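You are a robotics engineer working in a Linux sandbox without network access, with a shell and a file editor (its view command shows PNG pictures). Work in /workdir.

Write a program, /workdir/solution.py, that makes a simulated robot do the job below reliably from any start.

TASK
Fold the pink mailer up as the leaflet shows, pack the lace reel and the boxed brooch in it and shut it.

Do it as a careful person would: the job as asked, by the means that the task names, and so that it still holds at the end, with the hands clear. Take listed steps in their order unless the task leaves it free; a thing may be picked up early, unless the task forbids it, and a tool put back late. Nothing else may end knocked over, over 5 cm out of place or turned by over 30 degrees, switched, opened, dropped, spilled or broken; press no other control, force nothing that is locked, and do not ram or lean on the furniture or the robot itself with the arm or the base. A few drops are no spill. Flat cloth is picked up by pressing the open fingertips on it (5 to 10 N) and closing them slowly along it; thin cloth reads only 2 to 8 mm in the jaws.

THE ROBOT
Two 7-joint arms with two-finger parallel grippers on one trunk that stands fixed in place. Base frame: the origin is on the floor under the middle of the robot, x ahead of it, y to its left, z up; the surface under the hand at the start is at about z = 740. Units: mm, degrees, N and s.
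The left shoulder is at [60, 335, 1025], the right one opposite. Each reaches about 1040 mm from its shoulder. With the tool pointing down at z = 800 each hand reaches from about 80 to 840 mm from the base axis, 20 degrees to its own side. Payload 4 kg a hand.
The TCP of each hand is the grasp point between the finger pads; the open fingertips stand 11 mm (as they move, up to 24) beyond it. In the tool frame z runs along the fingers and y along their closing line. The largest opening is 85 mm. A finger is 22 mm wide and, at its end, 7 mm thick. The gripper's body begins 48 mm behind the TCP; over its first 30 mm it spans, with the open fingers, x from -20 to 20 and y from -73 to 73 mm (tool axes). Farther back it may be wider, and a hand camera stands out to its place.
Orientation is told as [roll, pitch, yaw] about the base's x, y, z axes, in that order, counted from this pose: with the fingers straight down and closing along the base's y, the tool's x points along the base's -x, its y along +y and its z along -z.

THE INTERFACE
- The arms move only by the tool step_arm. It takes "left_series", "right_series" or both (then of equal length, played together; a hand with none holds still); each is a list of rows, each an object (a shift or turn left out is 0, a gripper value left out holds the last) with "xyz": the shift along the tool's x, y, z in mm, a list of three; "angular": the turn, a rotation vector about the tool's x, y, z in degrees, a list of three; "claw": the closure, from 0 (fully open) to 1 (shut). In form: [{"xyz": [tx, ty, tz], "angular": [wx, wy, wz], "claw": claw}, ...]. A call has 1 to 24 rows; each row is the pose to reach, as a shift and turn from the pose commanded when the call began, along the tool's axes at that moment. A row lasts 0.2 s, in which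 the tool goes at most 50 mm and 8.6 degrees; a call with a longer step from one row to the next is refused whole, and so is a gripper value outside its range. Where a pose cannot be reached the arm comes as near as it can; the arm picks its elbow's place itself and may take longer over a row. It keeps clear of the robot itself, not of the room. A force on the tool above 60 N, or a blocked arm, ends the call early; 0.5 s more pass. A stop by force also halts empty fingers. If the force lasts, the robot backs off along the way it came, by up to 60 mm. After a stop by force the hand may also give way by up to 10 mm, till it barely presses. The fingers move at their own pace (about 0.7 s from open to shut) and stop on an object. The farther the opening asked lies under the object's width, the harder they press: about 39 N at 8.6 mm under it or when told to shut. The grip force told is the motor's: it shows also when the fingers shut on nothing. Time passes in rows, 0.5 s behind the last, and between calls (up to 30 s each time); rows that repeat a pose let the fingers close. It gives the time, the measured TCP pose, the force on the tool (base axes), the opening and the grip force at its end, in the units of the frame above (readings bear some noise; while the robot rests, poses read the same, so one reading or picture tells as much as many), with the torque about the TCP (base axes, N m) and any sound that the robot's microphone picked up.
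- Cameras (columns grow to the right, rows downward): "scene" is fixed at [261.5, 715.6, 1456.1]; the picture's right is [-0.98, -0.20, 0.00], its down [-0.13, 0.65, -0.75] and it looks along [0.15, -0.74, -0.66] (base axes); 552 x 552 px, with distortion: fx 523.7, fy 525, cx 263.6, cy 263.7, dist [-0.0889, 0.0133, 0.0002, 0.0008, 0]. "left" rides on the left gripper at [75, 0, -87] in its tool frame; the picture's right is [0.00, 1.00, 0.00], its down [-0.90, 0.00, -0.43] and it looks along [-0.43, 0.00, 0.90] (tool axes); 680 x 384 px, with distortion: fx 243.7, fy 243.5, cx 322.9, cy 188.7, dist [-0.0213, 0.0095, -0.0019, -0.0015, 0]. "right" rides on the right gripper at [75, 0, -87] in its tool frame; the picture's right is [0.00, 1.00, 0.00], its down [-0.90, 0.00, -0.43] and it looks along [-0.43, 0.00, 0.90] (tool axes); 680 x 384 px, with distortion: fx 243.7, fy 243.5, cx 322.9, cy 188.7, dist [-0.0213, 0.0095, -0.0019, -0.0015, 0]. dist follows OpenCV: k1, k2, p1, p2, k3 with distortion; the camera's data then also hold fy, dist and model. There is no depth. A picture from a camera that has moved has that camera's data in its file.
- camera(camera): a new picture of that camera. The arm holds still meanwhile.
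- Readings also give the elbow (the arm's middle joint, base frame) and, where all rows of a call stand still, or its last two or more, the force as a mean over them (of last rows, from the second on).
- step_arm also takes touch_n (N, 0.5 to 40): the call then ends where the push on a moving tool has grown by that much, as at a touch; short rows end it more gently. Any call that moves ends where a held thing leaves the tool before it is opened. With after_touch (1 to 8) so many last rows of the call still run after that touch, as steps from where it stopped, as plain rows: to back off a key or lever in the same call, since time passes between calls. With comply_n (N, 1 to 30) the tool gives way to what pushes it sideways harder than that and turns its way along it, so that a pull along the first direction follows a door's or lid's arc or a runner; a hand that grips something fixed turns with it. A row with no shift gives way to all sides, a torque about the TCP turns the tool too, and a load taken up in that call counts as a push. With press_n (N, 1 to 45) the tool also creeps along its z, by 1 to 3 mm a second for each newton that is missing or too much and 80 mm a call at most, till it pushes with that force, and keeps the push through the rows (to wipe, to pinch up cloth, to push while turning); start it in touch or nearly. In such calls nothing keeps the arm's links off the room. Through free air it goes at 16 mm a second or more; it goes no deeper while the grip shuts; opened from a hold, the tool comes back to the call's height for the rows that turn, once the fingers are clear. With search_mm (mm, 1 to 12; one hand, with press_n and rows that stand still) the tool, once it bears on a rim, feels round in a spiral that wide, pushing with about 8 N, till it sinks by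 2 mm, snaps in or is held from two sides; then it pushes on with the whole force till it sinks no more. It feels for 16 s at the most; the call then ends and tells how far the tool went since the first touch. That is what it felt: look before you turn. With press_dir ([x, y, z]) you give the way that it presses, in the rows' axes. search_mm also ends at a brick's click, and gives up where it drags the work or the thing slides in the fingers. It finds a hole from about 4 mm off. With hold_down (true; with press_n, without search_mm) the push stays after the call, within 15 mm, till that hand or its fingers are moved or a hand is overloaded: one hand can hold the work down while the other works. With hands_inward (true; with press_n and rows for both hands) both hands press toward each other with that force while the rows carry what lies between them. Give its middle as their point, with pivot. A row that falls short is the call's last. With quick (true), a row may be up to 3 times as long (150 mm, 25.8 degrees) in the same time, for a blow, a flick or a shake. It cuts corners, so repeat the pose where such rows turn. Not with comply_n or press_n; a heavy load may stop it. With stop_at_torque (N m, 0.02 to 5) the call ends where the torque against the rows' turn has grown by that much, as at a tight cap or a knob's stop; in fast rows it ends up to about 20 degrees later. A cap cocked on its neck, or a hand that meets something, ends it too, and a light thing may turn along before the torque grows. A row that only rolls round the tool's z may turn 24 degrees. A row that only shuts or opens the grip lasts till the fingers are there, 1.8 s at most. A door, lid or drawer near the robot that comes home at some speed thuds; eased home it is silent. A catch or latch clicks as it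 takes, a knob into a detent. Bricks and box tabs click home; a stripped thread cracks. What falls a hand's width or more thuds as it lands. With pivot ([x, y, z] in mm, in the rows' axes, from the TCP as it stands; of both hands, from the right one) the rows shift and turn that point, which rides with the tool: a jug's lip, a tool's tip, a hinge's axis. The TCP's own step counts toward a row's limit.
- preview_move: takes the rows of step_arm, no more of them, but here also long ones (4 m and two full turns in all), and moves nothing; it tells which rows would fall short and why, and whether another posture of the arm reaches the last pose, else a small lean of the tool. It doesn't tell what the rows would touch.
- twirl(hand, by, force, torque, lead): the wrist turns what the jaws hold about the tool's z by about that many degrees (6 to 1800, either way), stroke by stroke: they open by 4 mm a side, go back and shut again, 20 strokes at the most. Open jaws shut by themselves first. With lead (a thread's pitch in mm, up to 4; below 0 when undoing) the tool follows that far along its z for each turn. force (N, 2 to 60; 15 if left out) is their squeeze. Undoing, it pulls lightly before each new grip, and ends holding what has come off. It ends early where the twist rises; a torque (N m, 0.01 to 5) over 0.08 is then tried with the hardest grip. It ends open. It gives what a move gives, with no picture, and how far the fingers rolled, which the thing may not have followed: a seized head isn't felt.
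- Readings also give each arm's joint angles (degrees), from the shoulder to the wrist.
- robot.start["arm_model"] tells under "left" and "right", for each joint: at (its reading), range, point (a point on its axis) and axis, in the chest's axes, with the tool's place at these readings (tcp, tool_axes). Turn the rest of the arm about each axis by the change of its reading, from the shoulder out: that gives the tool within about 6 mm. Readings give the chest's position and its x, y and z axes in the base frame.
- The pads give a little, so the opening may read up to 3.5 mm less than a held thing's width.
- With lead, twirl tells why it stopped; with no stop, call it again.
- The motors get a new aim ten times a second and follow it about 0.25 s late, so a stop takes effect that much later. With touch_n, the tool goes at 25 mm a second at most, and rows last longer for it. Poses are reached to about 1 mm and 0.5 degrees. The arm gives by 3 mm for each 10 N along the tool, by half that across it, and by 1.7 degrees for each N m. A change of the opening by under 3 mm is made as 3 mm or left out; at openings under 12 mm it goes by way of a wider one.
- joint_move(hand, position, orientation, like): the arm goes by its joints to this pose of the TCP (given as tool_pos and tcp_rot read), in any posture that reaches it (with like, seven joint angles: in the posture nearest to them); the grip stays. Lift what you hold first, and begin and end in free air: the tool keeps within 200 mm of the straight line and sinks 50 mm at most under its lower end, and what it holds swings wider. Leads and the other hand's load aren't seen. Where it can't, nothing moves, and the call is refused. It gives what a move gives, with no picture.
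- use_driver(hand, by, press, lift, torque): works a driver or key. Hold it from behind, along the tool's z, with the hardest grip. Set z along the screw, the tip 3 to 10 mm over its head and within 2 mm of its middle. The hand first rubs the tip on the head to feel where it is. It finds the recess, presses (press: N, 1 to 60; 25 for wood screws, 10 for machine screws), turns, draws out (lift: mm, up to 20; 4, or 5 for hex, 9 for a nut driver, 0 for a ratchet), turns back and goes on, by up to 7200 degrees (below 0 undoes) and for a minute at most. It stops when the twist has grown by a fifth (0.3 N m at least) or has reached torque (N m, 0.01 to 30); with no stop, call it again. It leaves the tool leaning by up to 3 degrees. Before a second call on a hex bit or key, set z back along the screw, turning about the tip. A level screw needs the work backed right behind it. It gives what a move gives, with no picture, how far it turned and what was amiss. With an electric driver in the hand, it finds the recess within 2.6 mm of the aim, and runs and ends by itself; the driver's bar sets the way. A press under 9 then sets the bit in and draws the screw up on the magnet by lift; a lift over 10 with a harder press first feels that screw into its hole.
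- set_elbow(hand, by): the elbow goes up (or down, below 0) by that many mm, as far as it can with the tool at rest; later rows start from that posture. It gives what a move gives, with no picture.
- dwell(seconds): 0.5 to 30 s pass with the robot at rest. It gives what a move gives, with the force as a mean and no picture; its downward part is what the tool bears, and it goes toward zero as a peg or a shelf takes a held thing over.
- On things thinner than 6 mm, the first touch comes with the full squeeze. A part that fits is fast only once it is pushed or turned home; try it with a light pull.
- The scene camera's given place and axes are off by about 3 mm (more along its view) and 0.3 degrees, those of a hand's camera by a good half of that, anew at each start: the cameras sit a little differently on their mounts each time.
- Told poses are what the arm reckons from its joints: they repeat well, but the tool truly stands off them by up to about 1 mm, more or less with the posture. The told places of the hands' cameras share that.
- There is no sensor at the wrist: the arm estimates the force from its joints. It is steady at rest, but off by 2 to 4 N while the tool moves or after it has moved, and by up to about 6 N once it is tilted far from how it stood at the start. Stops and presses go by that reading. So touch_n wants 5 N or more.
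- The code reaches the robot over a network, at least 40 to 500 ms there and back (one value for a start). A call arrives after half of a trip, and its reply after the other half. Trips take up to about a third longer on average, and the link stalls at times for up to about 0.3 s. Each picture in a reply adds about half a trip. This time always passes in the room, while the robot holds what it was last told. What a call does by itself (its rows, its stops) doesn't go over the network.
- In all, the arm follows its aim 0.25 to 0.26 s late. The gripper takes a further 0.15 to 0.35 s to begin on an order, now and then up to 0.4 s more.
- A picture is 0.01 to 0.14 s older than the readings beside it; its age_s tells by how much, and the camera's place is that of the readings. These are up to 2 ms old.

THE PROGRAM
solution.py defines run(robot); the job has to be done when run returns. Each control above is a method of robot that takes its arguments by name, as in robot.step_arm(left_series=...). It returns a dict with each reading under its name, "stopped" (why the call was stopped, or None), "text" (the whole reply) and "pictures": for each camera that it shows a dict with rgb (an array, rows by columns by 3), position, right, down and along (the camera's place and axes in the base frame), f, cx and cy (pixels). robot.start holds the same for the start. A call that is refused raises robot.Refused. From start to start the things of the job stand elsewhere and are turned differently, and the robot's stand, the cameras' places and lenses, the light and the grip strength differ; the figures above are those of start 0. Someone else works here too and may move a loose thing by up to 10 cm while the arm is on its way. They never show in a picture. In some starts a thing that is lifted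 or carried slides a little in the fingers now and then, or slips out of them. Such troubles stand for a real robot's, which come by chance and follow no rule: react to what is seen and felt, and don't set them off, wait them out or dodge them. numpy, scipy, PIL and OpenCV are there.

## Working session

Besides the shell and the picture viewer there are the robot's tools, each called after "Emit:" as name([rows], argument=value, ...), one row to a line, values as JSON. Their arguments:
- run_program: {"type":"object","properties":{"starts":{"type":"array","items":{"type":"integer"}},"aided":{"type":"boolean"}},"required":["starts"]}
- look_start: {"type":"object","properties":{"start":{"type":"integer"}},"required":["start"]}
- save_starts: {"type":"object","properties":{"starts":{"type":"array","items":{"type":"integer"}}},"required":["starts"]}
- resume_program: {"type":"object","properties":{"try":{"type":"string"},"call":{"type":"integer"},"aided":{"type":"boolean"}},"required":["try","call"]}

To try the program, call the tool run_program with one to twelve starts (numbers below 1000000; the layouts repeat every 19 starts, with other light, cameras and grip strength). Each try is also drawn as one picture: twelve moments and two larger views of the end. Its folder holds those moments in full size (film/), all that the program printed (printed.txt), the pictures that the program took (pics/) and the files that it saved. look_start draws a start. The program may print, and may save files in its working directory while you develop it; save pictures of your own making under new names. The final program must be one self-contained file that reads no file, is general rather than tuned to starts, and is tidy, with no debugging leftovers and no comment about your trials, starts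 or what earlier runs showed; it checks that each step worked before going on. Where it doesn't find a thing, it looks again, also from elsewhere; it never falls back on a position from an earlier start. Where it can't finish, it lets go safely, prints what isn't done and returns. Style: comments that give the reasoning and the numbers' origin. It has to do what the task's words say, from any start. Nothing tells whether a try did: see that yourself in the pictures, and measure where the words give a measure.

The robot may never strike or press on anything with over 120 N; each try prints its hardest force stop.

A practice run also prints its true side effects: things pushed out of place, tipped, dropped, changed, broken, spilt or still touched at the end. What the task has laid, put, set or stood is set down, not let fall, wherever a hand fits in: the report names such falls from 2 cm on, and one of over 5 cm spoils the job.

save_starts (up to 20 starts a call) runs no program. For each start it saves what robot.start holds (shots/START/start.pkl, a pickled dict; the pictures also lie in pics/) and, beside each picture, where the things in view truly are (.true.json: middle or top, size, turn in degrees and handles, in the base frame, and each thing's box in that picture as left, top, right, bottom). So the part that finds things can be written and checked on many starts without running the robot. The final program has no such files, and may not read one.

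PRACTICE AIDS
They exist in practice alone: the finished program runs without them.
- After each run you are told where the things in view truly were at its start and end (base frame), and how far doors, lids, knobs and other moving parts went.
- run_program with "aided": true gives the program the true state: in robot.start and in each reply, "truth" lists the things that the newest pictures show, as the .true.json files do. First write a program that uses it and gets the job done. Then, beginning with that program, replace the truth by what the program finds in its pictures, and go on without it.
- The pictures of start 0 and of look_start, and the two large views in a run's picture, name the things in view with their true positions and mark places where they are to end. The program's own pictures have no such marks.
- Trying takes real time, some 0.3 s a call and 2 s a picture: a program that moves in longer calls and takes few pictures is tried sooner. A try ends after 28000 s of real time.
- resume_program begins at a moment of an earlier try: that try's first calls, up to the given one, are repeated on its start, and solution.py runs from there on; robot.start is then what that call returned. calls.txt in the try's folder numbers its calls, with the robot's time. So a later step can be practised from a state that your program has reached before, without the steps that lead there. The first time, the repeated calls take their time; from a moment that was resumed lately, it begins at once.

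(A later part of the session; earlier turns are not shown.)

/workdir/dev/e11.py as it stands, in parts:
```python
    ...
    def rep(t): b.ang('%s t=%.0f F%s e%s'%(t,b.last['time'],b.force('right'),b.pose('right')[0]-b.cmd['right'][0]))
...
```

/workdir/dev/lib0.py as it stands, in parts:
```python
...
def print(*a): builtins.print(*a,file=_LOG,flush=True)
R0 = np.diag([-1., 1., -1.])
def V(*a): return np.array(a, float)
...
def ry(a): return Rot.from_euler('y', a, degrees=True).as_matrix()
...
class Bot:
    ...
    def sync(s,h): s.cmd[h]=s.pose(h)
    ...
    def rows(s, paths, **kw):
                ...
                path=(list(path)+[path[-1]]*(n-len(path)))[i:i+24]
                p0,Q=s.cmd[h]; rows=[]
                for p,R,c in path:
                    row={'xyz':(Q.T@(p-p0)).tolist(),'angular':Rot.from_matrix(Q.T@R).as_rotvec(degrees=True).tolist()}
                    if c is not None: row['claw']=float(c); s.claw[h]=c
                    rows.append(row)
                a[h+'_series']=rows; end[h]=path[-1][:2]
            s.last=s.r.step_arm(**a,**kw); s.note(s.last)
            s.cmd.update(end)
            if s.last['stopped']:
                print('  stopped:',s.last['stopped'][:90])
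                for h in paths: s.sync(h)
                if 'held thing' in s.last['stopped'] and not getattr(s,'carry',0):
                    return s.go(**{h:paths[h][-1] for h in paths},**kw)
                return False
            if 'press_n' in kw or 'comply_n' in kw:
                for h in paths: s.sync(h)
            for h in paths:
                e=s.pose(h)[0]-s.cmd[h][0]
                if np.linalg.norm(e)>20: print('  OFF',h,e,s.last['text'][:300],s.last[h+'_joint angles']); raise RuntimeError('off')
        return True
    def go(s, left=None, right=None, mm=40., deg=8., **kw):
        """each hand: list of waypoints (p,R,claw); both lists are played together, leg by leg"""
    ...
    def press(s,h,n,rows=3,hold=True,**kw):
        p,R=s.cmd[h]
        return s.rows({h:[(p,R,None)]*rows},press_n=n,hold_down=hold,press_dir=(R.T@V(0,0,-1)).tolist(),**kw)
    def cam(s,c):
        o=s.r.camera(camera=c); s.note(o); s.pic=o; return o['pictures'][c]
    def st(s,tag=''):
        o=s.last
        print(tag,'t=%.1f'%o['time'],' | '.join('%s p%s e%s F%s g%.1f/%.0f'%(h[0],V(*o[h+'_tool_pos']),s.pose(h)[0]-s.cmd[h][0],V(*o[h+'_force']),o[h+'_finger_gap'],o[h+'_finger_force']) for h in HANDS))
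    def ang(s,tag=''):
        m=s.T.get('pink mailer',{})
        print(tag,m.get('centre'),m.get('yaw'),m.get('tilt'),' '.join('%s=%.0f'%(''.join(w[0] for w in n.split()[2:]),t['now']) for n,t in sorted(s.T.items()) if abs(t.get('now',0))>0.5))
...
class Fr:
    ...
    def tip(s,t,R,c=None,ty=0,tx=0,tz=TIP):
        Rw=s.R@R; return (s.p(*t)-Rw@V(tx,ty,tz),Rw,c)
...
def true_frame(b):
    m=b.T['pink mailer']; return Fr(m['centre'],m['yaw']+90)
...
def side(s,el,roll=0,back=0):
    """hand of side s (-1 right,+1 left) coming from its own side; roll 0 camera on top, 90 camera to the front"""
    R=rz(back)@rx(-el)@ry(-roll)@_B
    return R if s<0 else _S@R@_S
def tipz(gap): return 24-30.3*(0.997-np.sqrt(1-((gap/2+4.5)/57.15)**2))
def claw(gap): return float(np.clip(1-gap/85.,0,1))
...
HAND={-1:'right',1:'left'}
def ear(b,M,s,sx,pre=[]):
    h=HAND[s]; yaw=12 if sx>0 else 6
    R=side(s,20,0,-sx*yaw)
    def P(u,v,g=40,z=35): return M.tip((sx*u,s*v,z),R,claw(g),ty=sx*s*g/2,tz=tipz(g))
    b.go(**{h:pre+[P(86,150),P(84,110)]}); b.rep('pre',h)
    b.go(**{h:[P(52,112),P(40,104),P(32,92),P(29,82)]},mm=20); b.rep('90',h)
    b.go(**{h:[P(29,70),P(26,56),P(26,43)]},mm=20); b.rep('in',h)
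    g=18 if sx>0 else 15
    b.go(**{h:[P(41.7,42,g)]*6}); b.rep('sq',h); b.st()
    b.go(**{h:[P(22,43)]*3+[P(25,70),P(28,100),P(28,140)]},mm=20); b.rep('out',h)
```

```bash
cd /workdir; for f in e7 e10 e11 e12 e13; do echo "#### $f"; cat dev/$f.py; done; cat dev/mk.sh dev/L; nproc
```

```text
#### e7
def carry(b,M,M2):
    def at(F,s,c,z): return F.tip((s*(64+c),s*(135+c),z),R0,1)
    b.go(left=[at(M,1,9,40),at(M,1,9,4)],right=[at(M,-1,9,40),at(M,-1,9,4)])
    b.go(left=[at(M,1,9,-.5),at(M,1,1.5,-.5)],right=[at(M,-1,9,-.5),at(M,-1,1.5,-.5)],mm=8); b.st('in')
    n=max(2,int(abs(M2.yaw-M.yaw)/5)+1,int(np.linalg.norm(M2.c-M.c)/20)+1)
    Fs=[Fr(M.c+(M2.c-M.c)*k/n,M.yaw+(M2.yaw-M.yaw)*k/n) for k in range(1,n+1)]
    b.go(left=[at(F,1,1.5,-.5) for F in Fs]+[at(M2,1,1.5,-.5),at(M2,1,8,0),at(M2,1,8,40)],right=[at(F,-1,1.5,-.5) for F in Fs]+[at(M2,-1,1.5,-.5),at(M2,-1,8,0),at(M2,-1,8,40)]); b.st('out'); b.ang()
def run(robot):
    b=Bot(robot); M=true_frame(b); b.ang()
    M1=Fr((400,0),-25); carry(b,M,M1); b.cam('scene'); b.ang()
    carry(b,true_frame(b),Fr((338,-20),0)); b.cam('scene'); b.ang(); M=true_frame(b)
    RT=ry(-10)@rz(-90)@R0
    T=lambda x,z: M.tip((x,35,z),RT,1,ty=-7)
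    RL=side(1,30)
    b.go(right=[T(200,80),T(280,20),T(280,3)],left=[M.tip((-25,110,70),side(1,60),1,tx=-11),M.tip((-25,80,50),RL,1,tx=-11),M.tip((-25,55,6),RL,1,tx=-11)])
    b.press('left',25); b.st('hold'); b.ang()
    b.go(right=[T(278,-1.5),T(266.5,-1.5)],mm=4); b.st('in'); b.ang()
    def arc(a,r): return T(51.6+r*np.cos(np.radians(a)),r*np.sin(np.radians(a))-0.5)
    b.go(right=[arc(2,214.5),arc(5,214),arc(10,214)],mm=8); b.st('10'); b.ang()
    b.go(right=[arc(a,213) for a in (15,20,25,30)],mm=20); b.st('30'); b.ang()
    b.go(right=[arc(a,212) for a in (35,40,45,50)],mm=20); b.st('50'); b.ang(); b.cam('scene')
    b.go(right=[arc(50,240)],mm=20); b.st('free'); b.ang(); b.cam('scene')
#### e10
def run(robot):
    b=Bot(robot); M=Fr((338,-17),-1); b.cam('scene')
    T=lambda x,z,lean=10: M.tip((x,35,z),ry(-lean)@rz(-90)@R0,1,ty=-7)
    b.cmd['right']=(T(280,3)[0]+V(0,0,-1),T(280,3)[1])
    def rep(t): b.ang('%s F%s e%s'%(t,b.force('right'),b.pose('right')[0]-b.cmd['right'][0]))
    X=lambda x,z,lean=8: M.tip((x,35,z),ry(-lean)@R0,1,tx=11)
    b.go(right=[X(285,20),X(280,3)]); rep('x')
    def arc(a,r): return X(51.6+r*np.cos(np.radians(a)),r*np.sin(np.radians(a))-1)
    b.go(right=[X(278,-1.5),X(272,-1.5),X(266.5,-1.5),X(266.5,-1.5),arc(2,214.5),arc(5,214),arc(10,214),arc(15,213.5),arc(20,213),arc(24,212.5)],mm=20); rep('p1')
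    b.go(right=[arc(14,214),arc(6,217),X(278,8),X(278,0)],mm=25); rep('down')
    b.go(right=[X(266,0),arc(5,213),arc(12,212),arc(20,211),arc(27,209.5)],mm=20); rep('p2'); b.go(right=[arc(34,207.5),arc(40,205.5)],mm=20); rep('p2')
    b.go(right=[arc(30,209),arc(20,212),arc(12,216),X(282,25),X(285,60)],mm=25); rep('down')
    R=side(-1,50,0,0)
    b.go(right=[ontop(M,262,-60,70,side(-1,80,50)),ontop(M,245,-95,25,R),ontop(M,245,-90,0,R)]); rep('side'); b.cam('right'); b.cam('scene')
    b.go(right=[ontop(M,245,-66,0,R),ontop(M,242,-60,12,side(-1,42)),ontop(M,238,-58,24,side(-1,30,0,5))],mm=15); rep('under')
    P=[(15,190,20,0,10),(20,170,15,10,20),(30,125,10,25,28),(40,90,10,35,30),(50,65,12,45,30),(65,52,15,60,28),(80,48,15,75,22),(100,48,18,90,12)]
    W=[onwall(M,th,r,-55,side(-1,el,ro,bk)) for th,r,el,ro,bk in P]
    b.go(right=W[:2]); rep('20')
    b.go(right=W[2:4]); rep('40')
    b.go(right=W[4:6]); rep('65')
    b.go(right=W[6:]); rep('100'); b.cam('scene')
    b.go(right=W[4]); rep('50')
#### e11
def onarc(M,a,r,y,R,th):
    """shut tip behind a flap of direction th, contact at polar (a,r) about the back crease"""
    a=np.radians(a); t=np.radians(th); n=V(-np.sin(t),0,np.cos(t))
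    d=max((R@V(i*11,j*7,0))@n for i in (1,-1) for j in (1,-1))
    return M.tip(V(51.6+r*np.cos(a),y,1.4+r*np.sin(a))-d*n,R,1)
def run(robot):
    b=Bot(robot); M=Fr((337.3,-17),-1); b.cam('scene')
    def rep(t): b.ang('%s t=%.0f F%s e%s'%(t,b.last['time'],b.force('right'),b.pose('right')[0]-b.cmd['right'][0]))
    b.go(right=[ontop(M,235,-66,0,side(-1,50)),ontop(M,228,-58,10,side(-1,42))],mm=15); rep('under')
    W=[onarc(M,a,r,-55,side(-1,el,ro),th) for a,r,el,ro,th in [(15,175,40,5,22),(25,175,38,15,33),(40,175,36,30,50),(55,175,35,45,67),(70,175,35,60,83),(85,175,35,75,99),(100,175,35,88,115),(112,175,35,95,128)]]
    b.go(right=W[:3]); rep(40)
    b.go(right=W[3:5]); rep(70)
    b.go(right=W[5:]); rep(112); b.cam('scene')
    b.go(right=W[6:2:-1]+[onarc(M,45,178,-55,side(-1,35,45),55)]); rep('rest')
    RH=side(1,55,90)
    b.go(right=(b.cmd['right'][0]+V(10,-70,20),None),left=(b.cmd['left'][0]+V(0,10,35),None)); b.sync('left')
    RF=ry(-10)@R0
    F=lambda x,z: M.tip((x,45,z),RF,1,tx=-11)
    b.go(left=[ontop(M,0,175,25,RH),ontop(M,0,175,15,RH),ontop(M,0,175,5,RH)],right=[M.tip((-60,-120,150),side(-1,70,90),1),F(-125,60),F(-124,-22)])
    b.press('left',25); b.st('hold'); rep('hold')
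    b.go(right=[F(-106.5,-22),F(-105.5,-12),F(-102.8,-2),F(-98,8),F(-92,17)],mm=12); rep('f40')
    W=[onwall(M,th,48,45,RF,-1) for th in (70,85,100,115,130,145,158)]
    b.go(right=W); rep('f158'); b.cam('scene')
    b.go(right=[W[-1]]*12); rep('held')
    b.go(right=W[-2::-1]+[F(-100,90)]); rep('free')
    P=[(45,100,10,45,30),(55,85,12,55,30),(68,68,15,65,28),(82,55,15,78,22),(100,48,18,90,12),(115,48,22,90,5),(130,48,28,90,0),(145,48,35,90,0),(158,48,40,90,0)]
    W=[onwall(M,th,r,-55,side(-1,el,ro,bk)) for th,r,el,ro,bk in P]
    b.go(right=[M.tip((-40,-150,120),side(-1,60,90),1),M.tip((150,-140,70),side(-1,20,50,25),1),onwall(M,33,110,-70,side(-1,10,45,30))]); rep('behind'); b.cam('scene')
    b.go(right=W[:4]); rep('b82')
    b.go(right=W[4:]); rep('b158'); b.cam('scene')
    b.go(right=[W[-1]]*12); rep('held')
    b.go(right=W[-2:1:-1]); rep('free'); b.cam('scene'); b.ang()
#### e12
def run(robot):
    b=Bot(robot); M=Fr((337.3,-17),-1); b.cam('scene'); rep=b.rep
    b.go(right=(b.cmd['right'][0]+V(10,-70,20),None),left=(b.cmd['left'][0]+V(0,10,35),None)); b.sync('left')
    RH=side(1,50,0); H2=lambda z: M.tip((0,162,z),RH,claw(70),tx=-11,tz=tipz(70))
    b.go(left=[M.tip((0,170,60),side(1,55,60),1),H2(30),H2(5)],right=[M.tip((170,-130,80),side(-1,15,45,25),1),onwall(M,33,110,-70,side(-1,10,45,30))])
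    b.press('left',30); b.st('hold'); rep('hold')
    P=[(45,100,10,45,30),(55,85,12,55,30),(68,68,15,65,28),(82,55,15,78,22),(100,48,18,90,12),(115,48,22,90,5),(130,48,28,90,0),(145,48,35,90,0),(158,48,40,90,0)]
    W=[onwall(M,th,r,-55,side(-1,el,ro,bk)) for th,r,el,ro,bk in P]
    b.go(right=W[:2]); rep('b55')
    b.go(right=W[2:4]); rep('b82')
    b.go(right=W[4:6]); rep('b115')
    b.go(right=W[6:]); rep('b158'); b.cam('scene')
    b.go(right=[W[-1]]*12); rep('held')
    b.go(right=W[-2:1:-1]); rep('free')
    RF=ry(-10)@R0
    F=lambda x,z: M.tip((x,-28,z),RF,1,tx=-11)
    b.go(left=(b.cmd['left'][0]+V(0,10,35),None),right=(b.cmd['right'][0]+V(15,-100,20),None)); b.sync('left')
    R3=side(1,55,90,-18)
    b.go(left=[M.tip((10,150,60),R3,1),ontop(M,20,50,25,R3),ontop(M,20,50,5,R3)],right=[M.tip((-20,-170,130),side(-1,60,90),1),F(-125,60),F(-124,-22)])
    b.press('left',30); b.st('hold'); rep('hold'); b.cam('scene')
    b.go(right=[F(-106.5,-22),F(-105.5,-12),F(-102.8,-2),F(-98,8),F(-92,17)],mm=12); rep('f40')
    W=[onwall(M,th,48,-28,ry(-10)@side(-1,el,90),-1) for th,el in ((70,85),(85,78),(100,72),(115,66),(130,60),(145,60),(158,60))]
    b.go(right=W); rep('f158'); b.cam('scene')
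    b.go(right=[W[-1]]*12); rep('held')
    b.go(right=W[-2::-1]+[F(-100,90)]); rep('free'); b.cam('right'); b.cam('scene'); b.ang()
#### e13
def run(robot):
    b=Bot(robot); M=Fr((338.7,-16.7),-0.4); b.cam('scene'); rep=b.rep
    b.go(left=(b.cmd['left'][0]+V(0,25,35),None),right=M.tip((-85,0,80),R0,0)); b.sync('left')
    b.go(left=M.tip((20,180,70),side(1,55,90),1),right=M.tip((-85,0,12),R0,0,tz=11))
    b.go(left=M.tip((130,180,70),side(1,55,90),1),right=[M.tip((46,0,12),R0,0,tz=11),M.tip((46,0,12),R0,0,tz=11),M.tip((25,0,20),R0,0,tz=11),M.tip((25,0,90),R0,0,tz=11)],mm=20); b.cam('scene'); b.cam('right'); b.ang()
    M=true_frame(b); R3=side(1,55,90)
    b.go(left=[ontop(M,0,100,60,R3),ontop(M,0,50,25,R3),ontop(M,0,50,5,R3)],right=[M.tip((-60,-170,120),side(-1,60,60),claw(40)),M.tip((60,-190,70),side(-1,30,10),claw(40))]); b.press('left',30)
    ear(b,M,-1,1)
    ear(b,M,-1,-1); b.cam('right'); b.cam('scene')
    b.go(left=(b.cmd['left'][0]+V(0,25,35),None)); b.sync('left')
    RP=side(-1,60,0); P=lambda z,g,y=-42: M.tip((-54,y,z),RP,claw(g))
    b.go(left=[M.tip((10,170,70),side(1,45,60),claw(40)),M.tip((60,170,45),side(1,25,10),claw(40))],right=[M.tip((-50,-130,100),side(-1,40),claw(35)),P(80,35,-66),P(38,35)])
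    b.go(right=[P(38,0)]*4); b.press('right',20); b.st('hold'); rep('hold'); b.cam('scene')
    ear(b,M,1,1); ear(b,M,1,-1); b.cam('left'); b.cam('scene'); b.ang()
#!/bin/bash
cd /workdir; cat dev/lib0.py "$@" > solution.py
#!/bin/bash
d=$(ls -d /workdir/runs/* | tail -1); echo $d; cat $d/log.txt | cut -c1-220
2
```

```bash
cd /workdir; ls runs/022_start0 runs/022_start0/pics runs/022_start0/film; cat runs/022_start0/log.txt | cut -c1-200; tail -30 runs/022_start0/calls.txt | cut -c1-150; cat dev/geo.py dev/t1.py dev/vis.py dev/mont.py
```

```text
runs/022_start0:
calls.txt
film
film.png
log.txt
pics
printed.txt
solution.py

runs/022_start0/film:
00_88s.png
01_91s.png
02_98s.png
03_104s.png
04_110s.png
05_117s.png
06_126s.png
07_134s.png
08_136s.png
09_145s.png
10_160s.png
11_160s.png

runs/022_start0/pics:
066_scene.json
066_scene.png
071_scene.json
071_scene.png
072_right.json
072_right.png
089_right.json
089_right.png
090_scene.json
090_scene.png
096_scene.json
096_scene.png
109_left.json
109_left.png
110_scene.json
110_scene.png
  NEAR left 259
 [457.0, -13.0, 741.0] -90.0 0 bw=74 fw=81 lbe=-5 liw=1 llw=-5 lwt=-1 l=15 rbe=-2 tf=1
pre t=106 F[-0.6  0.6  4. ] e[-0.  -0.2 -0.7] [457.0, -13.0, 741.0] -90.0 0 bw=74 fw=81 lbe=-5 liw=1 llw=-5 lwt=-1 l=15 rbe=-2 tf=1
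90 t=109 F[-0.9  0.4  4.5] e[ 1.1 -0.3 -1. ] [457.0, -13.0, 741.0] -90.0 0 bw=83 fw=81 lbe=-5 liw=1 llw=-6 lwt=-1 l=15 rbe=100 tf=1
in t=110 F[-0.1  0.3  2.9] e[ 1.  -0.4 -1.5] [457.0, -13.0, 741.0] -90.0 0 bw=82 fw=81 lbe=-5 liw=1 llw=-6 lwt=-1 l=13 rbe=143 tf=1
sq t=112 F[1.3 0.  5.3] e[ 2.1 -1.  -1.2] [457.0, -13.0, 741.0] -90.0 0 bw=87 fw=81 lbe=-5 liw=1 llw=-9 lwt=-1 l=11 rbe=168 tf=1
 t=112.1 l p[457.7  50.  764.1] e[ 0.4 -0.3  0. ] F[-5.2  7.4 30.9] g0.0/28 | r p[505.1 -79.2 781.7] e[ 2.1 -1.  -1.2] F[1.3 0.  5.3] g19.2/2
out t=115 F[-1.7  2.3  4.1] e[ 0.8 -0.2 -1.3] [457.0, -14.0, 741.0] -91.0 0 bw=76 fw=81 lbe=-5 liw=1 llw=-6 lwt=-1 l=11 rbe=89 tf=1
pre t=117 F[-1.4  1.7  3.3] e[ 0.6 -0.4 -1.1] [457.0, -14.0, 741.0] -91.0 0 bw=76 fw=81 lbe=-5 liw=1 llw=-6 lwt=-1 l=13 rbe=89 tf=1
90 t=119 F[-2.6 -1.1  4.5] e[ 1.  -2.9 -0.4] [459.0, -14.0, 741.0] -90.0 0 bw=76 fw=94 lbe=-5 liw=1 llw=-6 low=1 lwt=-1 l=13 rbe=89 rfe=47 rwt=1 tf=1
in t=121 F[-0.3  0.2  3.4] e[ 0.8 -0.  -1.1] [459.0, -14.0, 741.0] -90.0 0 bw=75 fw=79 lbe=-5 liw=1 llw=-6 low=1 lwt=-1 l=13 rbe=89 rfe=147 rwt=1 tf=1
sq t=123 F[-0.7  2.   3.1] e[ 1.2  0.4 -1.7] [459.0, -14.0, 741.0] -90.0 0 bw=75 fw=87 lbe=-5 liw=1 llw=-6 low=1 lwt=-1 l=13 rbe=89 rfe=168 rwt=1 tf=1
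 t=122.7 l p[459.3  49.7 763.8] e[ 2.  -0.6 -0.3] F[-2.7  6.1 30.2] g0.0/29 | r p[411.3 -77.3 781.3] e[ 1.2  0.4 -1.7] F[-0.7  2.   3.1] g15.6/1
out t=125 F[-1.2  4.6  3.5] e[ 1.   0.4 -1.2] [459.0, -14.0, 741.0] -90.0 0 bw=75 fw=77 lbe=-5 liw=1 llw=-6 low=1 lwt=-1 l=13 rbe=89 rfe=91 rwt=1 tf=1
hold t=135.6 l p[517.3 177.9 794.9] e[ 0.3 -0.9 -0.2] F[-0.8  3.2 -1.1] g40.0/0 | r p[403.7 -67.2 797.8] e[0. 0. 0.] F[-3.1 -2.4 19.2] g2.9/34
hold t=136 F[-3.1 -2.4 19.2] e[0. 0. 0.] [455.0, -11.0, 742.0] -90.0 0 bw=74 fw=90 lbe=-5 liw=1 llw=-6 lwt=-1 l=13 rbe=89 rfe=91 rwt=1 tf=1
pre t=138 F[ 1.2  3.8 -1.3] e[-0.  -0.4 -0. ] [455.0, -11.0, 742.0] -90.0 0 bw=74 fw=90 lbe=-3 liw=1 llw=-6 lwt=-1 l=13 rbe=89 rfe=91 rwt=1 tf=1
90 t=140 F[ 0.4  6.6 -1.6] e[0.1 0.3 0.1] [455.0, -11.0, 743.0] -90.0 1 bw=92 fw=92 lbe=110 liw=1 llw=-6 lwt=-1 l=13 rbe=89 rfe=91 row=1 rwt=1 tf=1
in t=142 F[-0.8  3.3 -0.4] e[ 0.1 -0.5 -0.2] [455.0, -11.0, 741.0] -90.0 0 bw=82 fw=90 lbe=144 liw=1 llw=-6 lwt=-1 l=13 rbe=89 rfe=91 row=1 rwt=1 tf=1
sq t=145 F[2.4 6.2 0. ] e[ 1.6  0.6 -0. ] [455.0, -11.0, 742.0] -90.0 0 bw=87 fw=90 lbe=170 liw=1 llw=-6 lwt=-1 l=13 rbe=89 rfe=91 row=1 rwt=1 tf=1
 t=144.6 l p[504.6  52.8 782.9] e[ 1.6  0.6 -0. ] F[2.4 6.2 0. ] g18.5/2 | r p[404.3 -66.7 797.6] e[ 0.6  0.5 -0.2] F[-1.6 -2.6 20.6] g2.9/34
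out t=148 F[-0.5  2.8  0.2] e[ 1.1 -0.9 -0.6] [460.0, -4.0, 742.0] -90.0 0 bw=79 fw=88 lbe=71 liw=1 llw=-5 lwt=-1 l=13 rbe=89 rfe=90 rwt=1 tf=1
pre t=151 F[-0.1  4.1 -1.8] e[ 0.2 -0.5  0.3] [460.0, -5.0, 742.0] -90.0 0 bw=79 fw=89 lbe=71 liw=1 llw=-5 lwt=-1 l=15 rbe=89 rfe=90 rwt=1 tf=1
90 t=152 F[-0.2  5.9 -1.3] e[0.8 0.5 0.5] [460.0, -7.0, 742.0] -90.0 0 bw=79 fw=89 lbe=71 lfe=119 liw=1 llw=-5 lwt=-1 l=15 rbe=89 rfe=90 rwt=1 tf=1
in t=154 F[ 0.8  3.8 -0.8] e[ 0.2 -1.5  0.4] [459.0, -7.0, 742.0] -90.0 0 bw=78 fw=89 lbe=74 lfe=152 liw=1 llw=-5 lwt=-1 l=15 rbe=89 rfe=90 rwt=1 tf=1
sq t=156 F[ 1.8  3.4 -1.4] e[ 0.5 -0.9  0.2] [459.0, -7.0, 742.0] -90.0 0 bw=77 fw=89 lbe=74 lfe=171 liw=1 llw=-5 lwt=-1 l=15 rbe=89 rfe=90 rwt=1 tf=1
 t=156.0 l p[410.6  50.8 783.2] e[ 0.5 -0.9  0.2] F[ 1.8  3.4 -1.4] g14.8/0 | r p[406.8 -64.5 795.4] e[ 3.1  2.7 -2.4] F[ 2.   3.7 20.4] g3.1/34
out t=159 F[ 1.4  2.6 -1.1] e[ 0.6 -0.5  0.9] [458.0, -6.0, 742.0] -90.0 0 bw=70 fw=89 lbe=71 lfe=93 liw=1 llw=-5 lwt=-1 l=15 rbe=89 rfe=90 rwt=1 tf=1
 [458.0, -6.0, 742.0] -90.0 0 bw=70 fw=89 lbe=71 lfe=93 liw=1 llw=-5 lwt=-1 l=15 rbe=89 rfe=90 rwt=1 tf=1
53 104.1 s step_arm
54 106.0 s step_arm
55 108.6 s step_arm
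56 110.1 s step_arm
57 112.1 s step_arm
58 114.8 s step_arm
59 116.9 s step_arm
60 118.7 s step_arm
61 120.7 s step_arm
62 122.7 s step_arm
63 125.4 s step_arm
64 125.8 s camera
65 126.3 s camera
66 127.7 s step_arm
67 132.0 s step_arm
68 134.2 s step_arm
69 135.6 s step_arm
70 136.0 s camera
71 138.0 s step_arm
72 139.8 s step_arm
73 142.0 s step_arm
74 144.6 s step_arm
75 148.5 s step_arm
76 150.6 s step_arm
77 152.5 s step_arm
78 154.0 s step_arm
79 156.0 s step_arm
80 158.7 s step_arm
81 159.1 s camera
82 159.6 s camera
import numpy as np, cv2
from scipy.spatial.transform import Rotation as Rot
from scipy.spatial import cKDTree
def V(*a): return np.array(a,float)
def boxpts(x,y,z,s=3.):
    g=[np.linspace(a,b,max(2,int(abs(b-a)/s)+1)) for a,b in (x,y,z)]
    P=np.stack(np.meshgrid(*g,indexing='ij'),-1)
    m=np.ones(P.shape[:3],bool); m[1:-1,1:-1,1:-1]=False
    return P[m]
def bar(a,b,r,hx):
    a,b=V(*a),V(*b); L=np.linalg.norm(b-a); u=(b-a)/L; n=V(-u[1],u[0])
    P=boxpts((-hx,hx),(-r*.7,L+r*.7),(-r,r)); yz=a+P[:,1:2]*u+P[:,2:3]*n
    return np.c_[P[:,0],yz]
def cyl(r,z0,z1):
    a,z=np.meshgrid(np.linspace(0,6.283,50),np.arange(z0,z1,5.)); return np.c_[r*np.cos(a.ravel()),r*np.sin(a.ravel()),z.ravel()]
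def tipz(gap): return -32.7+np.sqrt(57.15**2-(gap/2-5.2+9.5)**2*0-(gap/2+0.0-5.0)**2*1.0) if False else 24-57.15*(np.cos(np.arcsin(4.5/57.15))-np.cos(np.arcsin((gap/2+4.5)/57.15)))*13/24.5
def grip(gap):
    g=gap/2; t=tipz(gap); P={'pad':[],'link':[]}
    for s in (1,-1):
        m=V(1,s,1); k=g/42.5
        P['pad']+=[boxpts((-11,11),(g,g+7),(t-37,t),2)*m, boxpts((-11,11),(g+7,g+13),(t-39,t-6),2)*m]
        P['link']+=[bar((g+12,t-45),(g+24+3*k,t-47),6,14)*m, bar((g+24+3*k,t-47),(57+9*k**.5,-64-25*k),6,17)*m, bar((g+10,t-45),(13,-82),6,19)*m]
    P={k:np.vstack(v) for k,v in P.items()}
    P['palm']=np.vstack([boxpts((-20,20),(-22,22),(-70,-48)),boxpts((-20,20),(-42,42),(-100,-70))])
    P['body']=np.vstack([cyl(38,-215,-93),cyl(46,-355,-215)])
    P['block']=boxpts((-55,-30),(-18,18),(-125,-80))
    P['cam']=np.vstack([boxpts((66,101),(-15,15),(-117,-81)),boxpts((38,70),(-5,5),(-125,-102)),boxpts((38,82),(-45,45),(-180,-140),5)])
    return P
def mir(p): return [(x,-y) for x,y in p]
ear=[(54.5,79.8),(112,79.8),(111,103.5),(96.5,128),(58.5,128),(54.5,124)]
wing=[(116.5,72),(121,90),(131,105),(143,117),(157,127),(187,127),(206,72)]
PAN={'base':(None,None,None,[(-51.6,-83.2),(51.6,-83.2),(51.6,83.2),(-51.6,83.2)]),
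 'fw':('base',(-51.6,0),(0,1),[(-113.5,-79.8),(-51.6,-79.8),(-51.6,79.8),(-113.5,79.8)]),
 'bw':('base',(51.6,0),(0,-1),[(114.8,-79.8),(51.6,-79.8),(51.6,79.8),(114.8,79.8)]),
 'l':('bw',(114.8,0),(0,-1),[(114.8,-72),(214.2,-72),(214.2,72),(114.8,72)]),
 'tf':('l',(214.2,0),(0,-1),[(214.2,-69),(255,-69),(266,-64),(270.4,-53),(270.4,53),(266,64),(255,69),(214.2,69)])}
for n,s in (('l',1),('r',-1)):
    f=(lambda p:p) if s>0 else mir
    PAN[n+'be']=('bw',(0,s*79.8),(s,0),f(ear)); PAN[n+'fe']=('fw',(0,s*79.8),(s,0),f([(-x,y) for x,y in ear]))
    PAN[n+'lw']=('l',(0,s*72),(s,0),f(wing))
    PAN[n+'ow']=('base',(0,s*83.2),(s,0),f([(-53,83.2),(53,83.2),(53,146.3),(-53,146.3)]))
    PAN[n+'wt']=(n+'ow',(0,s*146.3),(s,0),f([(-49,146.3),(49,146.3),(49,153),(-49,153)]))
    PAN[n+'iw']=(n+'wt',(0,s*153),(s,0),f([(-48.5,153),(48.5,153),(46,214.5),(-46,214.5)]))
def xf(n,A):
    par,p,ax,_=PAN[n]
    if par is None: return np.eye(3),V(0,0,1.4)
    R,t=xf(par,A); Q=Rot.from_rotvec(V(*ax,0)*np.radians(A.get(n,0))).as_matrix(); p=V(*p,0)
    return R@Q, t+R@(p-Q@p)
def polydist(q,poly):
    poly=np.array(poly,float); a=poly; b=np.roll(poly,-1,0); d=b-a
    t=np.clip(((q[:,None]-a)*d).sum(-1)/(d*d).sum(-1),0,1); e=q[:,None]-a-t[...,None]*d
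    cr=d[:,0]*(q[:,None,1]-a[:,1])-d[:,1]*(q[:,None,0]-a[:,0]); ins=(cr>=0).all(1)|(cr<=0).all(1)
    return np.where(ins,0,np.linalg.norm(e,axis=-1).min(1))
def world(p,R,gap): return {k:v@R.T+p for k,v in grip(gap).items()}
def clear(p,R,gap,A,lim=8,skip=()):
    out=[]
    for k,W in world(p,R,gap).items():
        if W[:,2].min()<lim: out.append('%s-table %.0f'%(k,W[:,2].min()))
        for n in PAN:
            if n in skip: continue
            Q,t=xf(n,A); q=(W-t)@Q; q=q[abs(q[:,2])<lim+2]
            if len(q):
                d=np.hypot(polydist(q[:,:2],PAN[n][3]),q[:,2]).min()-1.4
                if d<lim: out.append('%s-%s %.0f'%(k,n,d))
    return ', '.join(out)
def hands(a,b):
    A=np.vstack(list(world(*a).values())); B=np.vstack(list(world(*b).values()))
    return cKDTree(A).query(B)[0].min()
def draw(H,A,fn=None,sc=1.1):
    ims=[]
    for (u,v,o) in ((V(1,0,0),V(0,0,-1),(200,300)),(V(0,-1,0),V(0,0,-1),(250,300)),(V(0,-1,0),V(-1,0,0),(250,200))):
        im=np.full((int(340*sc),int(500*sc),3),255,np.uint8); pr=lambda X:(np.c_[X@u+o[0],X@v+o[1]]*sc).astype(np.int32)
        for i,h in enumerate(H):
            for k,W in world(*h).items():
                q=pr(W); m=(q[:,0]>=0)&(q[:,0]<im.shape[1])&(q[:,1]>=0)&(q[:,1]<im.shape[0]); im[q[m,1],q[m,0]]=((0,0,0),(200,80,0))[i%2]
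        for n in PAN:
            Q,t=xf(n,A); P=np.c_[np.array(PAN[n][3]),np.zeros(len(PAN[n][3]))]@Q.T+t
            cv2.polylines(im,[pr(P)],True,(160,60,255),1)
        ims.append(im)
    im=np.hstack(ims)
    if fn: cv2.imwrite(fn,im)
    return im
import sys; sys.path.insert(0,'/workdir/dev')
from geo import *
exec(open('/workdir/dev/lib0.py').read().replace("_LOG=open('log.txt','w')","_LOG=sys.stdout"))
M=Fr((0,0),0); M.c[2]=0
def H(t,gap): return (t[0],t[1],gap)
import cv2,json,numpy as np
def load(f):
    p=json.load(open(f[:-4]+'.json')); p['rgb']=cv2.imread(f)[:,:,::-1].copy(); return p
def proj(p,X):
    X=np.asarray(X,float); d=X-np.array(p['position']); z=d@np.array(p['along']); z=np.where(z>1,z,np.nan)
    x=d@np.array(p['right'])/z; y=d@np.array(p['down'])/z
    k1,k2,p1,p2,k3=p['dist']; r=x*x+y*y; s=1+k1*r+k2*r*r+k3*r**3
    return np.stack([p['f']*(x*s+2*p1*x*y+p2*(r+2*x*x))+p['cx'], p['fy']*(y*s+p1*(r+2*y*y)+2*p2*x*y)+p['cy']],-1)
def plane(p,o,u,v,ur,vr,s,grid=10,lab=50):
    U,W=np.meshgrid(np.arange(ur[0],ur[1],1/s),np.arange(vr[0],vr[1],1/s))
    X=np.array(o)+U[...,None]*np.array(u)+W[...,None]*np.array(v)
    q=np.nan_to_num(proj(p,X),nan=-9).astype(np.float32)
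    im=cv2.remap(p['rgb'][:,:,::-1].copy(),q[...,0],q[...,1],cv2.INTER_CUBIC)
    if grid:
        for a in range(int(np.ceil(ur[0]/grid))*grid,ur[1],grid):
            for b in range(int(np.ceil(vr[0]/grid))*grid,vr[1],grid):
                cv2.circle(im,(int(round((a-ur[0])*s)),int(round((b-vr[0])*s))),2 if a%lab==0 and b%lab==0 else 1,(255,255,0) if a%lab==0 and b%lab==0 else (0,255,255),-1)
            if a%lab==0: cv2.putText(im,str(a),(int((a-ur[0])*s)-10,12),0,.4,(0,255,0),1)
        for b in range(int(np.ceil(vr[0]/lab))*lab,vr[1],lab): cv2.putText(im,str(b),(0,int((b-vr[0])*s)+4),0,.4,(0,255,0),1)
    return im
import sys,cv2,numpy as np
# usage: mont.py out cols scale files...
out,cols,sc=sys.argv[1],int(sys.argv[2]),float(sys.argv[3])
ims=[]
for f in sys.argv[4:]:
    crop=None
    if ':' in f: f,c=f.split(':'); crop=list(map(int,c.split(',')))
    im=cv2.imread(f)
    if crop: im=im[crop[1]:crop[3],crop[0]:crop[2]]
    im=cv2.resize(im,None,fx=sc,fy=sc,interpolation=cv2.INTER_CUBIC if sc>1 else cv2.INTER_AREA)
    cv2.putText(im,f.split('/')[-1][:-4],(3,14),0,0.45,(0,255,255),1)
    ims.append(im)
rows=[]
for i in range(0,len(ims),cols):
    r=ims[i:i+cols]; H=max(a.shape[0] for a in r)
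    rows.append(np.hstack([np.pad(a,((0,H-a.shape[0]),(0,0),(0,0))) for a in r]))
W=max(r.shape[1] for r in rows)
cv2.imwrite(out,np.vstack([np.pad(r,((0,0),(0,W-r.shape[1]),(0,0))) for r in rows]))
```

View /workdir/start0/pics/000_scene.png

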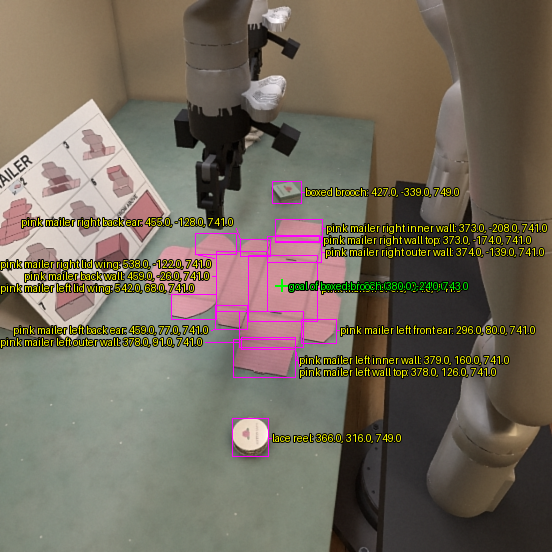

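```bash
cd /workdir; python3 dev/mont.py v/a.png 2 2.2 runs/022_start0/pics/090_scene.png:100,130,400,400 runs/022_start0/pics/110_scene.png:100,130,400,400; python3 dev/mont.py v/b.png 2 1 runs/022_start0/pics/089_right.png runs/022_start0/pics/109_left.png; python3 - <<E
import cv2,numpy as np
a=cv2.imread('v/a.png');b=cv2.imread('v/b.png');W=max(a.shape[1],b.shape[1])
cv2.imwrite('v/c.png',np.vstack([np.pad(x,((0,0),(0,W-x.shape[1]),(0,0))) for x in (a,b)]))
E
```

```text
(no output)
```

View /workdir/v/c.png

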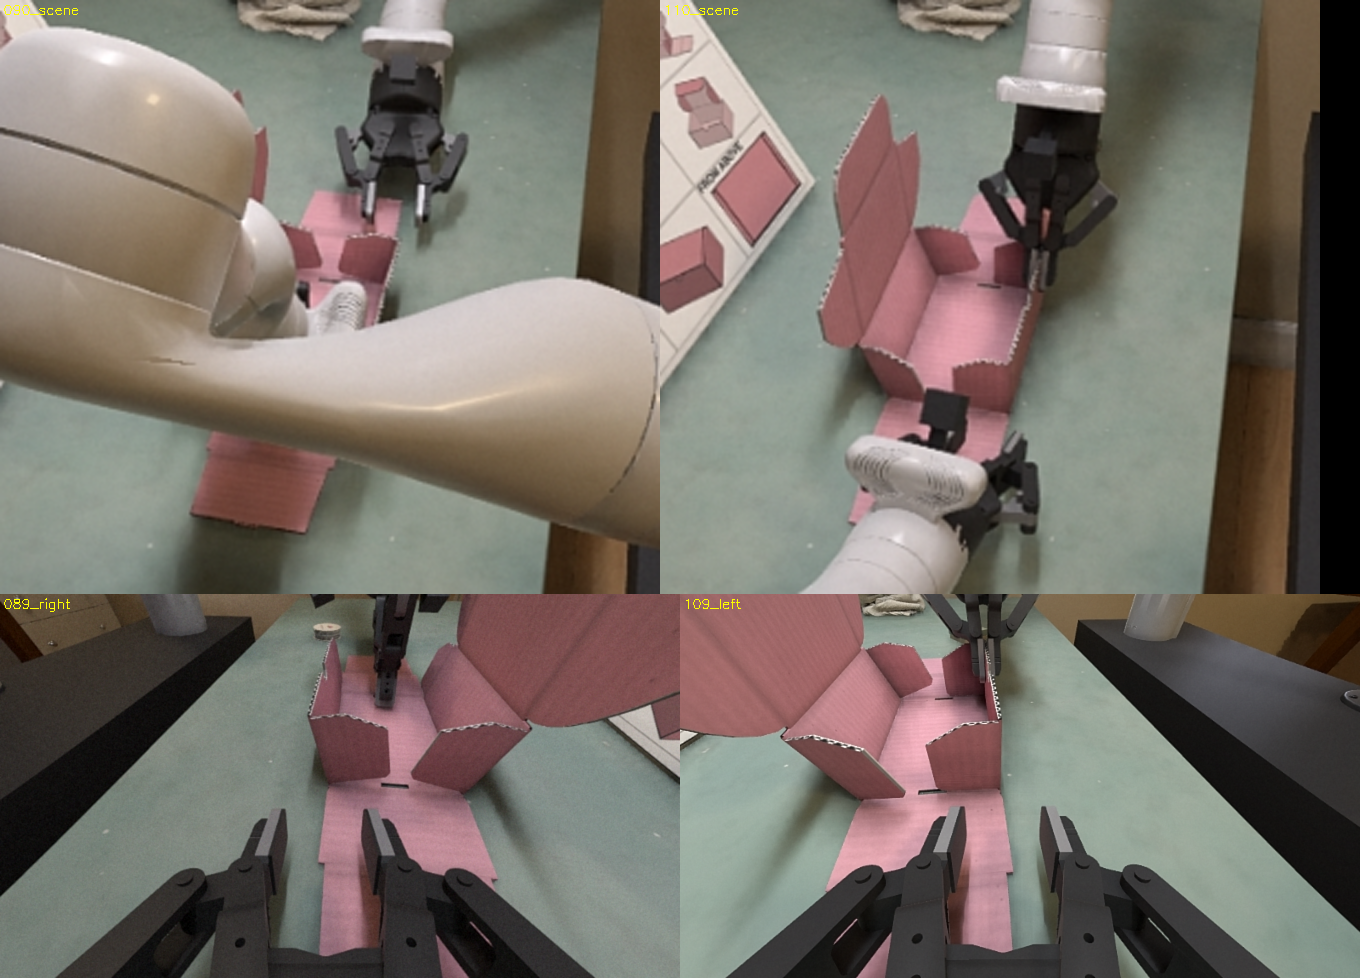

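```bash
cd /workdir
python3 - <<'E'
s=open('/workdir/dev/lib0.py').read()
s=s.replace("            s.cmd.update(end)\n","            s.cmd.update(end)\n            for k in s.last:\n                if ('sound' in k or 'heard' in k) and s.last[k]: print('  SOUND',k,s.last[k])\n            if 'click' in s.last['text'] or 'thud' in s.last['text']: print('  TEXT',[l for l in s.last['text'].split('\\n') if 'click' in l or 'thud' in l])\n")
i=s.index('def ear(')
s=s[:i]+'''def ear(b,M,s,sx,pre=[]):
    h=HAND[s]; yaw=12 if sx>0 else 6
    R=side(s,20,0,-sx*yaw)
    def P(u,v,g=44,z=35): return M.tip((sx*u,s*v,z),R,claw(g),ty=sx*s*g/2,tz=tipz(g))
    b.go(**{h:pre+[P(86,150),P(84,110),P(52,112),P(40,104),P(32,92),P(29,82),P(28,70),P(28,57),P(31,47)]},mm=30); b.rep('in',h)
    g=18 if sx>0 else 15
    b.go(**{h:[P(41.7,44,g)]*6}); b.rep('sq',h)
    b.go(**{h:[P(33,50,46)]*2+[P(26,60,50),P(22,74,52),P(22,100,52),P(24,140,52)]},mm=20); b.rep('out',h)
def pinch_front(b,M,s,other=None):
    RP=side(s,60,0); P=lambda z,g,v=42: M.tip((-55.5,s*v,z),RP,claw(g)); h=HAND[s]
    kw={h:[M.tip((-55,s*120,120),side(s,45),claw(35)),P(80,35,66),P(38,35)]}
    if other: kw[HAND[-s]]=other
    b.go(**kw); b.go(**{h:[P(38,0)]*4}); b.press(h,20); b.rep('hold',h)
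def wall1(b,M,s,pre=[]):
    h=HAND[s]; X=lambda v,z,el=98: M.tip((-18,s*v,z),side(s,el,0),1,tx=11)
    b.go(**{h:pre+[X(230,50),X(226,6)]})
    b.go(**{h:[X(224,-1.5),X(216,-1.5),X(210.5,-1.5),X(210.5,-1.5),X(210.3,5),X(209,16),X(205,33)]},mm=20); b.rep('lift',h)
    b.go(**{h:[X(195,54),X(180,71),X(160,83,92)]},mm=25); b.rep('lift2',h)
    b.go(**{h:[X(135,90,84),X(110,93,76),X(88,94,68)]},mm=25); b.rep('peak',h)
def wall2(b,M,s):
    h=HAND[s]; X=lambda v,z,el=98: M.tip((-18,s*v,z),side(s,el,0),1,tx=11)
    def T(v,z,el,g,tl=15): return M.tip((-5,s*v,z),ry(-tl)@side(s,el,90),claw(g),ty=s*g/2,tz=tipz(g))
    b.go(**{h:[X(130,92,62),X(170,85,55),X(215,75,50),T(250,30,45,55)]}); b.rep('rest',h); b.cam(h)
    b.go(**{h:[T(215,28,45,55),T(190,37,45,55),T(165,45,45,55)]},mm=30); b.rep('w2a',h)
    b.go(**{h:[T(135,50,45,55),T(110,50,45,55),T(86,48,45,55)]},mm=30); b.rep('w2b',h); b.cam('scene')
    b.go(**{h:[T(85.5,44,60,50),T(85.5,38,75,45),T(85.5,30,90,40),T(85.5,22,90,36)]},mm=20); b.rep('over',h); b.cam('scene')
    b.go(**{h:[T(85,20,90,22)]*2+[M.tip((-5,s*80,18),ry(-15)@R0,1)]*5},mm=20); b.rep('shut',h); b.st()
    b.go(**{h:[M.tip((-5,s*78,18),ry(-15)@R0,claw(30))]*3+[M.tip((-25,s*78,90),ry(-15)@R0,claw(30))]}); b.rep('free',h); b.cam(h)
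'''
open('/workdir/dev/lib0.py','w').write(s)
E
cat > dev/e14.py <<'E'
def run(robot):
    b=Bot(robot); b.cam('scene'); M=true_frame(b); rep=b.rep; b.ang()
    ear(b,M,-1,1)
    ear(b,M,-1,-1)
    b.go(left=(b.cmd['left'][0]+V(0,25,35),None)); b.sync('left'); M=true_frame(b)
    pinch_front(b,M,-1,[M.tip((10,170,70),side(1,45,60),claw(44)),M.tip((60,170,45),side(1,25,10),claw(44))]); M=true_frame(b)
    ear(b,M,1,1); ear(b,M,1,-1); M=true_frame(b)
    wall1(b,M,1); b.cam('scene'); wall2(b,M,1)
E
dev/mk.sh dev/e14.py; sed -n 44,56p runs/022_start0/calls.txt
```

```text
44 87.7 s step_arm
45 90.2 s step_arm
46 90.6 s camera
47 92.2 s step_arm
48 94.0 s step_arm
49 97.6 s step_arm
50 97.9 s camera
51 98.5 s camera
52 102.7 s step_arm
53 104.1 s step_arm
54 106.0 s step_arm
55 108.6 s step_arm
56 110.1 s step_arm
```

Emit:
resume_program(try="runs/022_start0", call=53, aided=true)

```text
start 0: the program ran to its end; ended at 177 s after 33 calls; force stops 0; side effects: mailer front is still touched; picture: runs/023_start0/film.png
truly, at the start (base frame, mm): pink mailer middle [376.0, -24.0, 741.0], turned -91.0 degrees; lace reel middle [366.0, 316.0, 749.0], turned -76.0 degrees; pink mailer inside top [380.0, -24.0, 743.0], turned -91.0 degrees; boxed brooch middle [427.0, -339.0, 749.0], turned 124.0 degrees; pink mailer right back ear middle [455.0, -128.0, 741.0], turned to 0.0 degrees (shut 90.0, open 0.0); pink mailer right inner wall middle [373.0, -208.0, 741.0], turned to -0.0 degrees (shut 90.0, open 0.0); pink mailer right lid wing middle [538.0, -122.0, 741.0], turned to 0.0 degrees (shut 90.0, open 0.0); pink mailer right wall top middle [373.0, -174.0, 741.0], turned to -0.0 degrees (shut 90.0, open 0.0); pink mailer left inner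 wall middle [379.0, 160.0, 741.0], turned to -0.0 degrees (shut 90.0, open 0.0); pink mailer left wall top middle [378.0, 126.0, 741.0], turned to -0.0 degrees (shut 90.0, open 0.0); pink mailer left back ear middle [459.0, 77.0, 741.0], turned to 0.0 degrees (shut 90.0, open 0.0); pink mailer left outer wall middle [378.0, 91.0, 741.0], turned to -0.0 degrees (shut 90.0, open 0.0); pink mailer right outer wall middle [374.0, -139.0, 741.0], turned to -0.0 degrees (shut 90.0, open 0.0); pink mailer left lid wing middle [542.0, 68.0, 741.0], turned to 0.0 degrees (shut 90.0, open 0.0); pink mailer left front ear middle [296.0, 80.0, 741.0], turned to -0.0 degrees (shut 90.0, open 0.0); pink mailer back wall middle [459.0, -26.0, 741.0], turned to -0.0 degrees (shut 90.0, open 0.0)
truly, at the end (base frame, mm): pink mailer middle [457.0, -9.0, 742.0], turned -89.0 degrees; lace reel middle [366.0, 316.0, 749.0], turned -76.0 degrees; pink mailer inside top [461.0, -9.0, 743.0], turned -89.0 degrees; pink mailer right front ear middle [427.0, -99.0, 772.0], turned to 65.8 degrees (shut 90.0, open 0.0); pink mailer front wall middle [405.0, -10.0, 773.0], turned to 89.7 degrees (shut 90.0, open 0.0); pink mailer left front ear middle [426.0, 71.0, 772.0], turned to 90.1 degrees (shut 90.0, open 0.0); pink mailer right back ear middle [494.0, -87.0, 776.0], turned to 91.9 degrees (shut 90.0, open 0.0); pink mailer right outer wall middle [459.0, -124.0, 742.0], turned to 0.6 degrees (shut 90.0, open 0.0); pink mailer left lid wing middle [520.0, 87.0, 853.0], turned to -5.5 degrees (shut 90.0, open 0.0); pink mailer left back ear middle [491.0, 70.0, 776.0], turned to 94.6 degrees (shut 90.0, open 0.0); pink mailer left outer wall middle [454.0, 106.0, 742.0], turned to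 0.0 degrees (shut 90.0, open 0.0); pink mailer right wall top middle [460.0, -159.0, 742.0], turned to 0.9 degrees (shut 90.0, open 0.0); pink mailer lid middle [520.0, -7.0, 853.0], turned to 14.3 degrees (shut 90.0, open 0.0); pink mailer back wall middle [515.0, -8.0, 772.0], turned to 77.6 degrees (shut 90.0, open 0.0); pink mailer right lid wing middle [522.0, -103.0, 853.0], turned to 0.0 degrees (shut 90.0, open 0.0); pink mailer left wall top middle [454.0, 141.0, 742.0], turned to 13.5 degrees (shut 90.0, open 0.0)
truly, parts that move: pink mailer right back ear turns from 90 (shut) to 0 (open) degrees: 0 at the start, -1.7 to 170.5 on the way, 91.9 at the end; pink mailer right inner wall turns from 90 (shut) to 0 (open) degrees: -0 at the start, -0 to 0.1 on the way, 0.1 at the end; pink mailer right lid wing turns from 90 (shut) to 0 (open) degrees: 0 at the start, 0 to 0.1 on the way, 0 at the end; pink mailer right wall top turns from 90 (shut) to 0 (open) degrees: -0 at the start, -0 to 1.1 on the way, 0.9 at the end; pink mailer left inner wall turns from 90 (shut) to 0 (open) degrees: -0 at the start, -0 to 10.8 on the way, 1.6 at the end; pink mailer left wall top turns from 90 (shut) to 0 (open) degrees: -0 at the start, -0.9 to 13.5 on the way, 13.5 at the end; pink mailer left back ear turns from 90 (shut) to 0 (open) degrees: 0 at the start, -5.3 to 171.8 on the way, 94.6 at the end; pink mailer left outer wall turns from 90 (shut) to 0 (open) degrees: -0 at the start, -0 to 4 on the way, 0 at the end
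```

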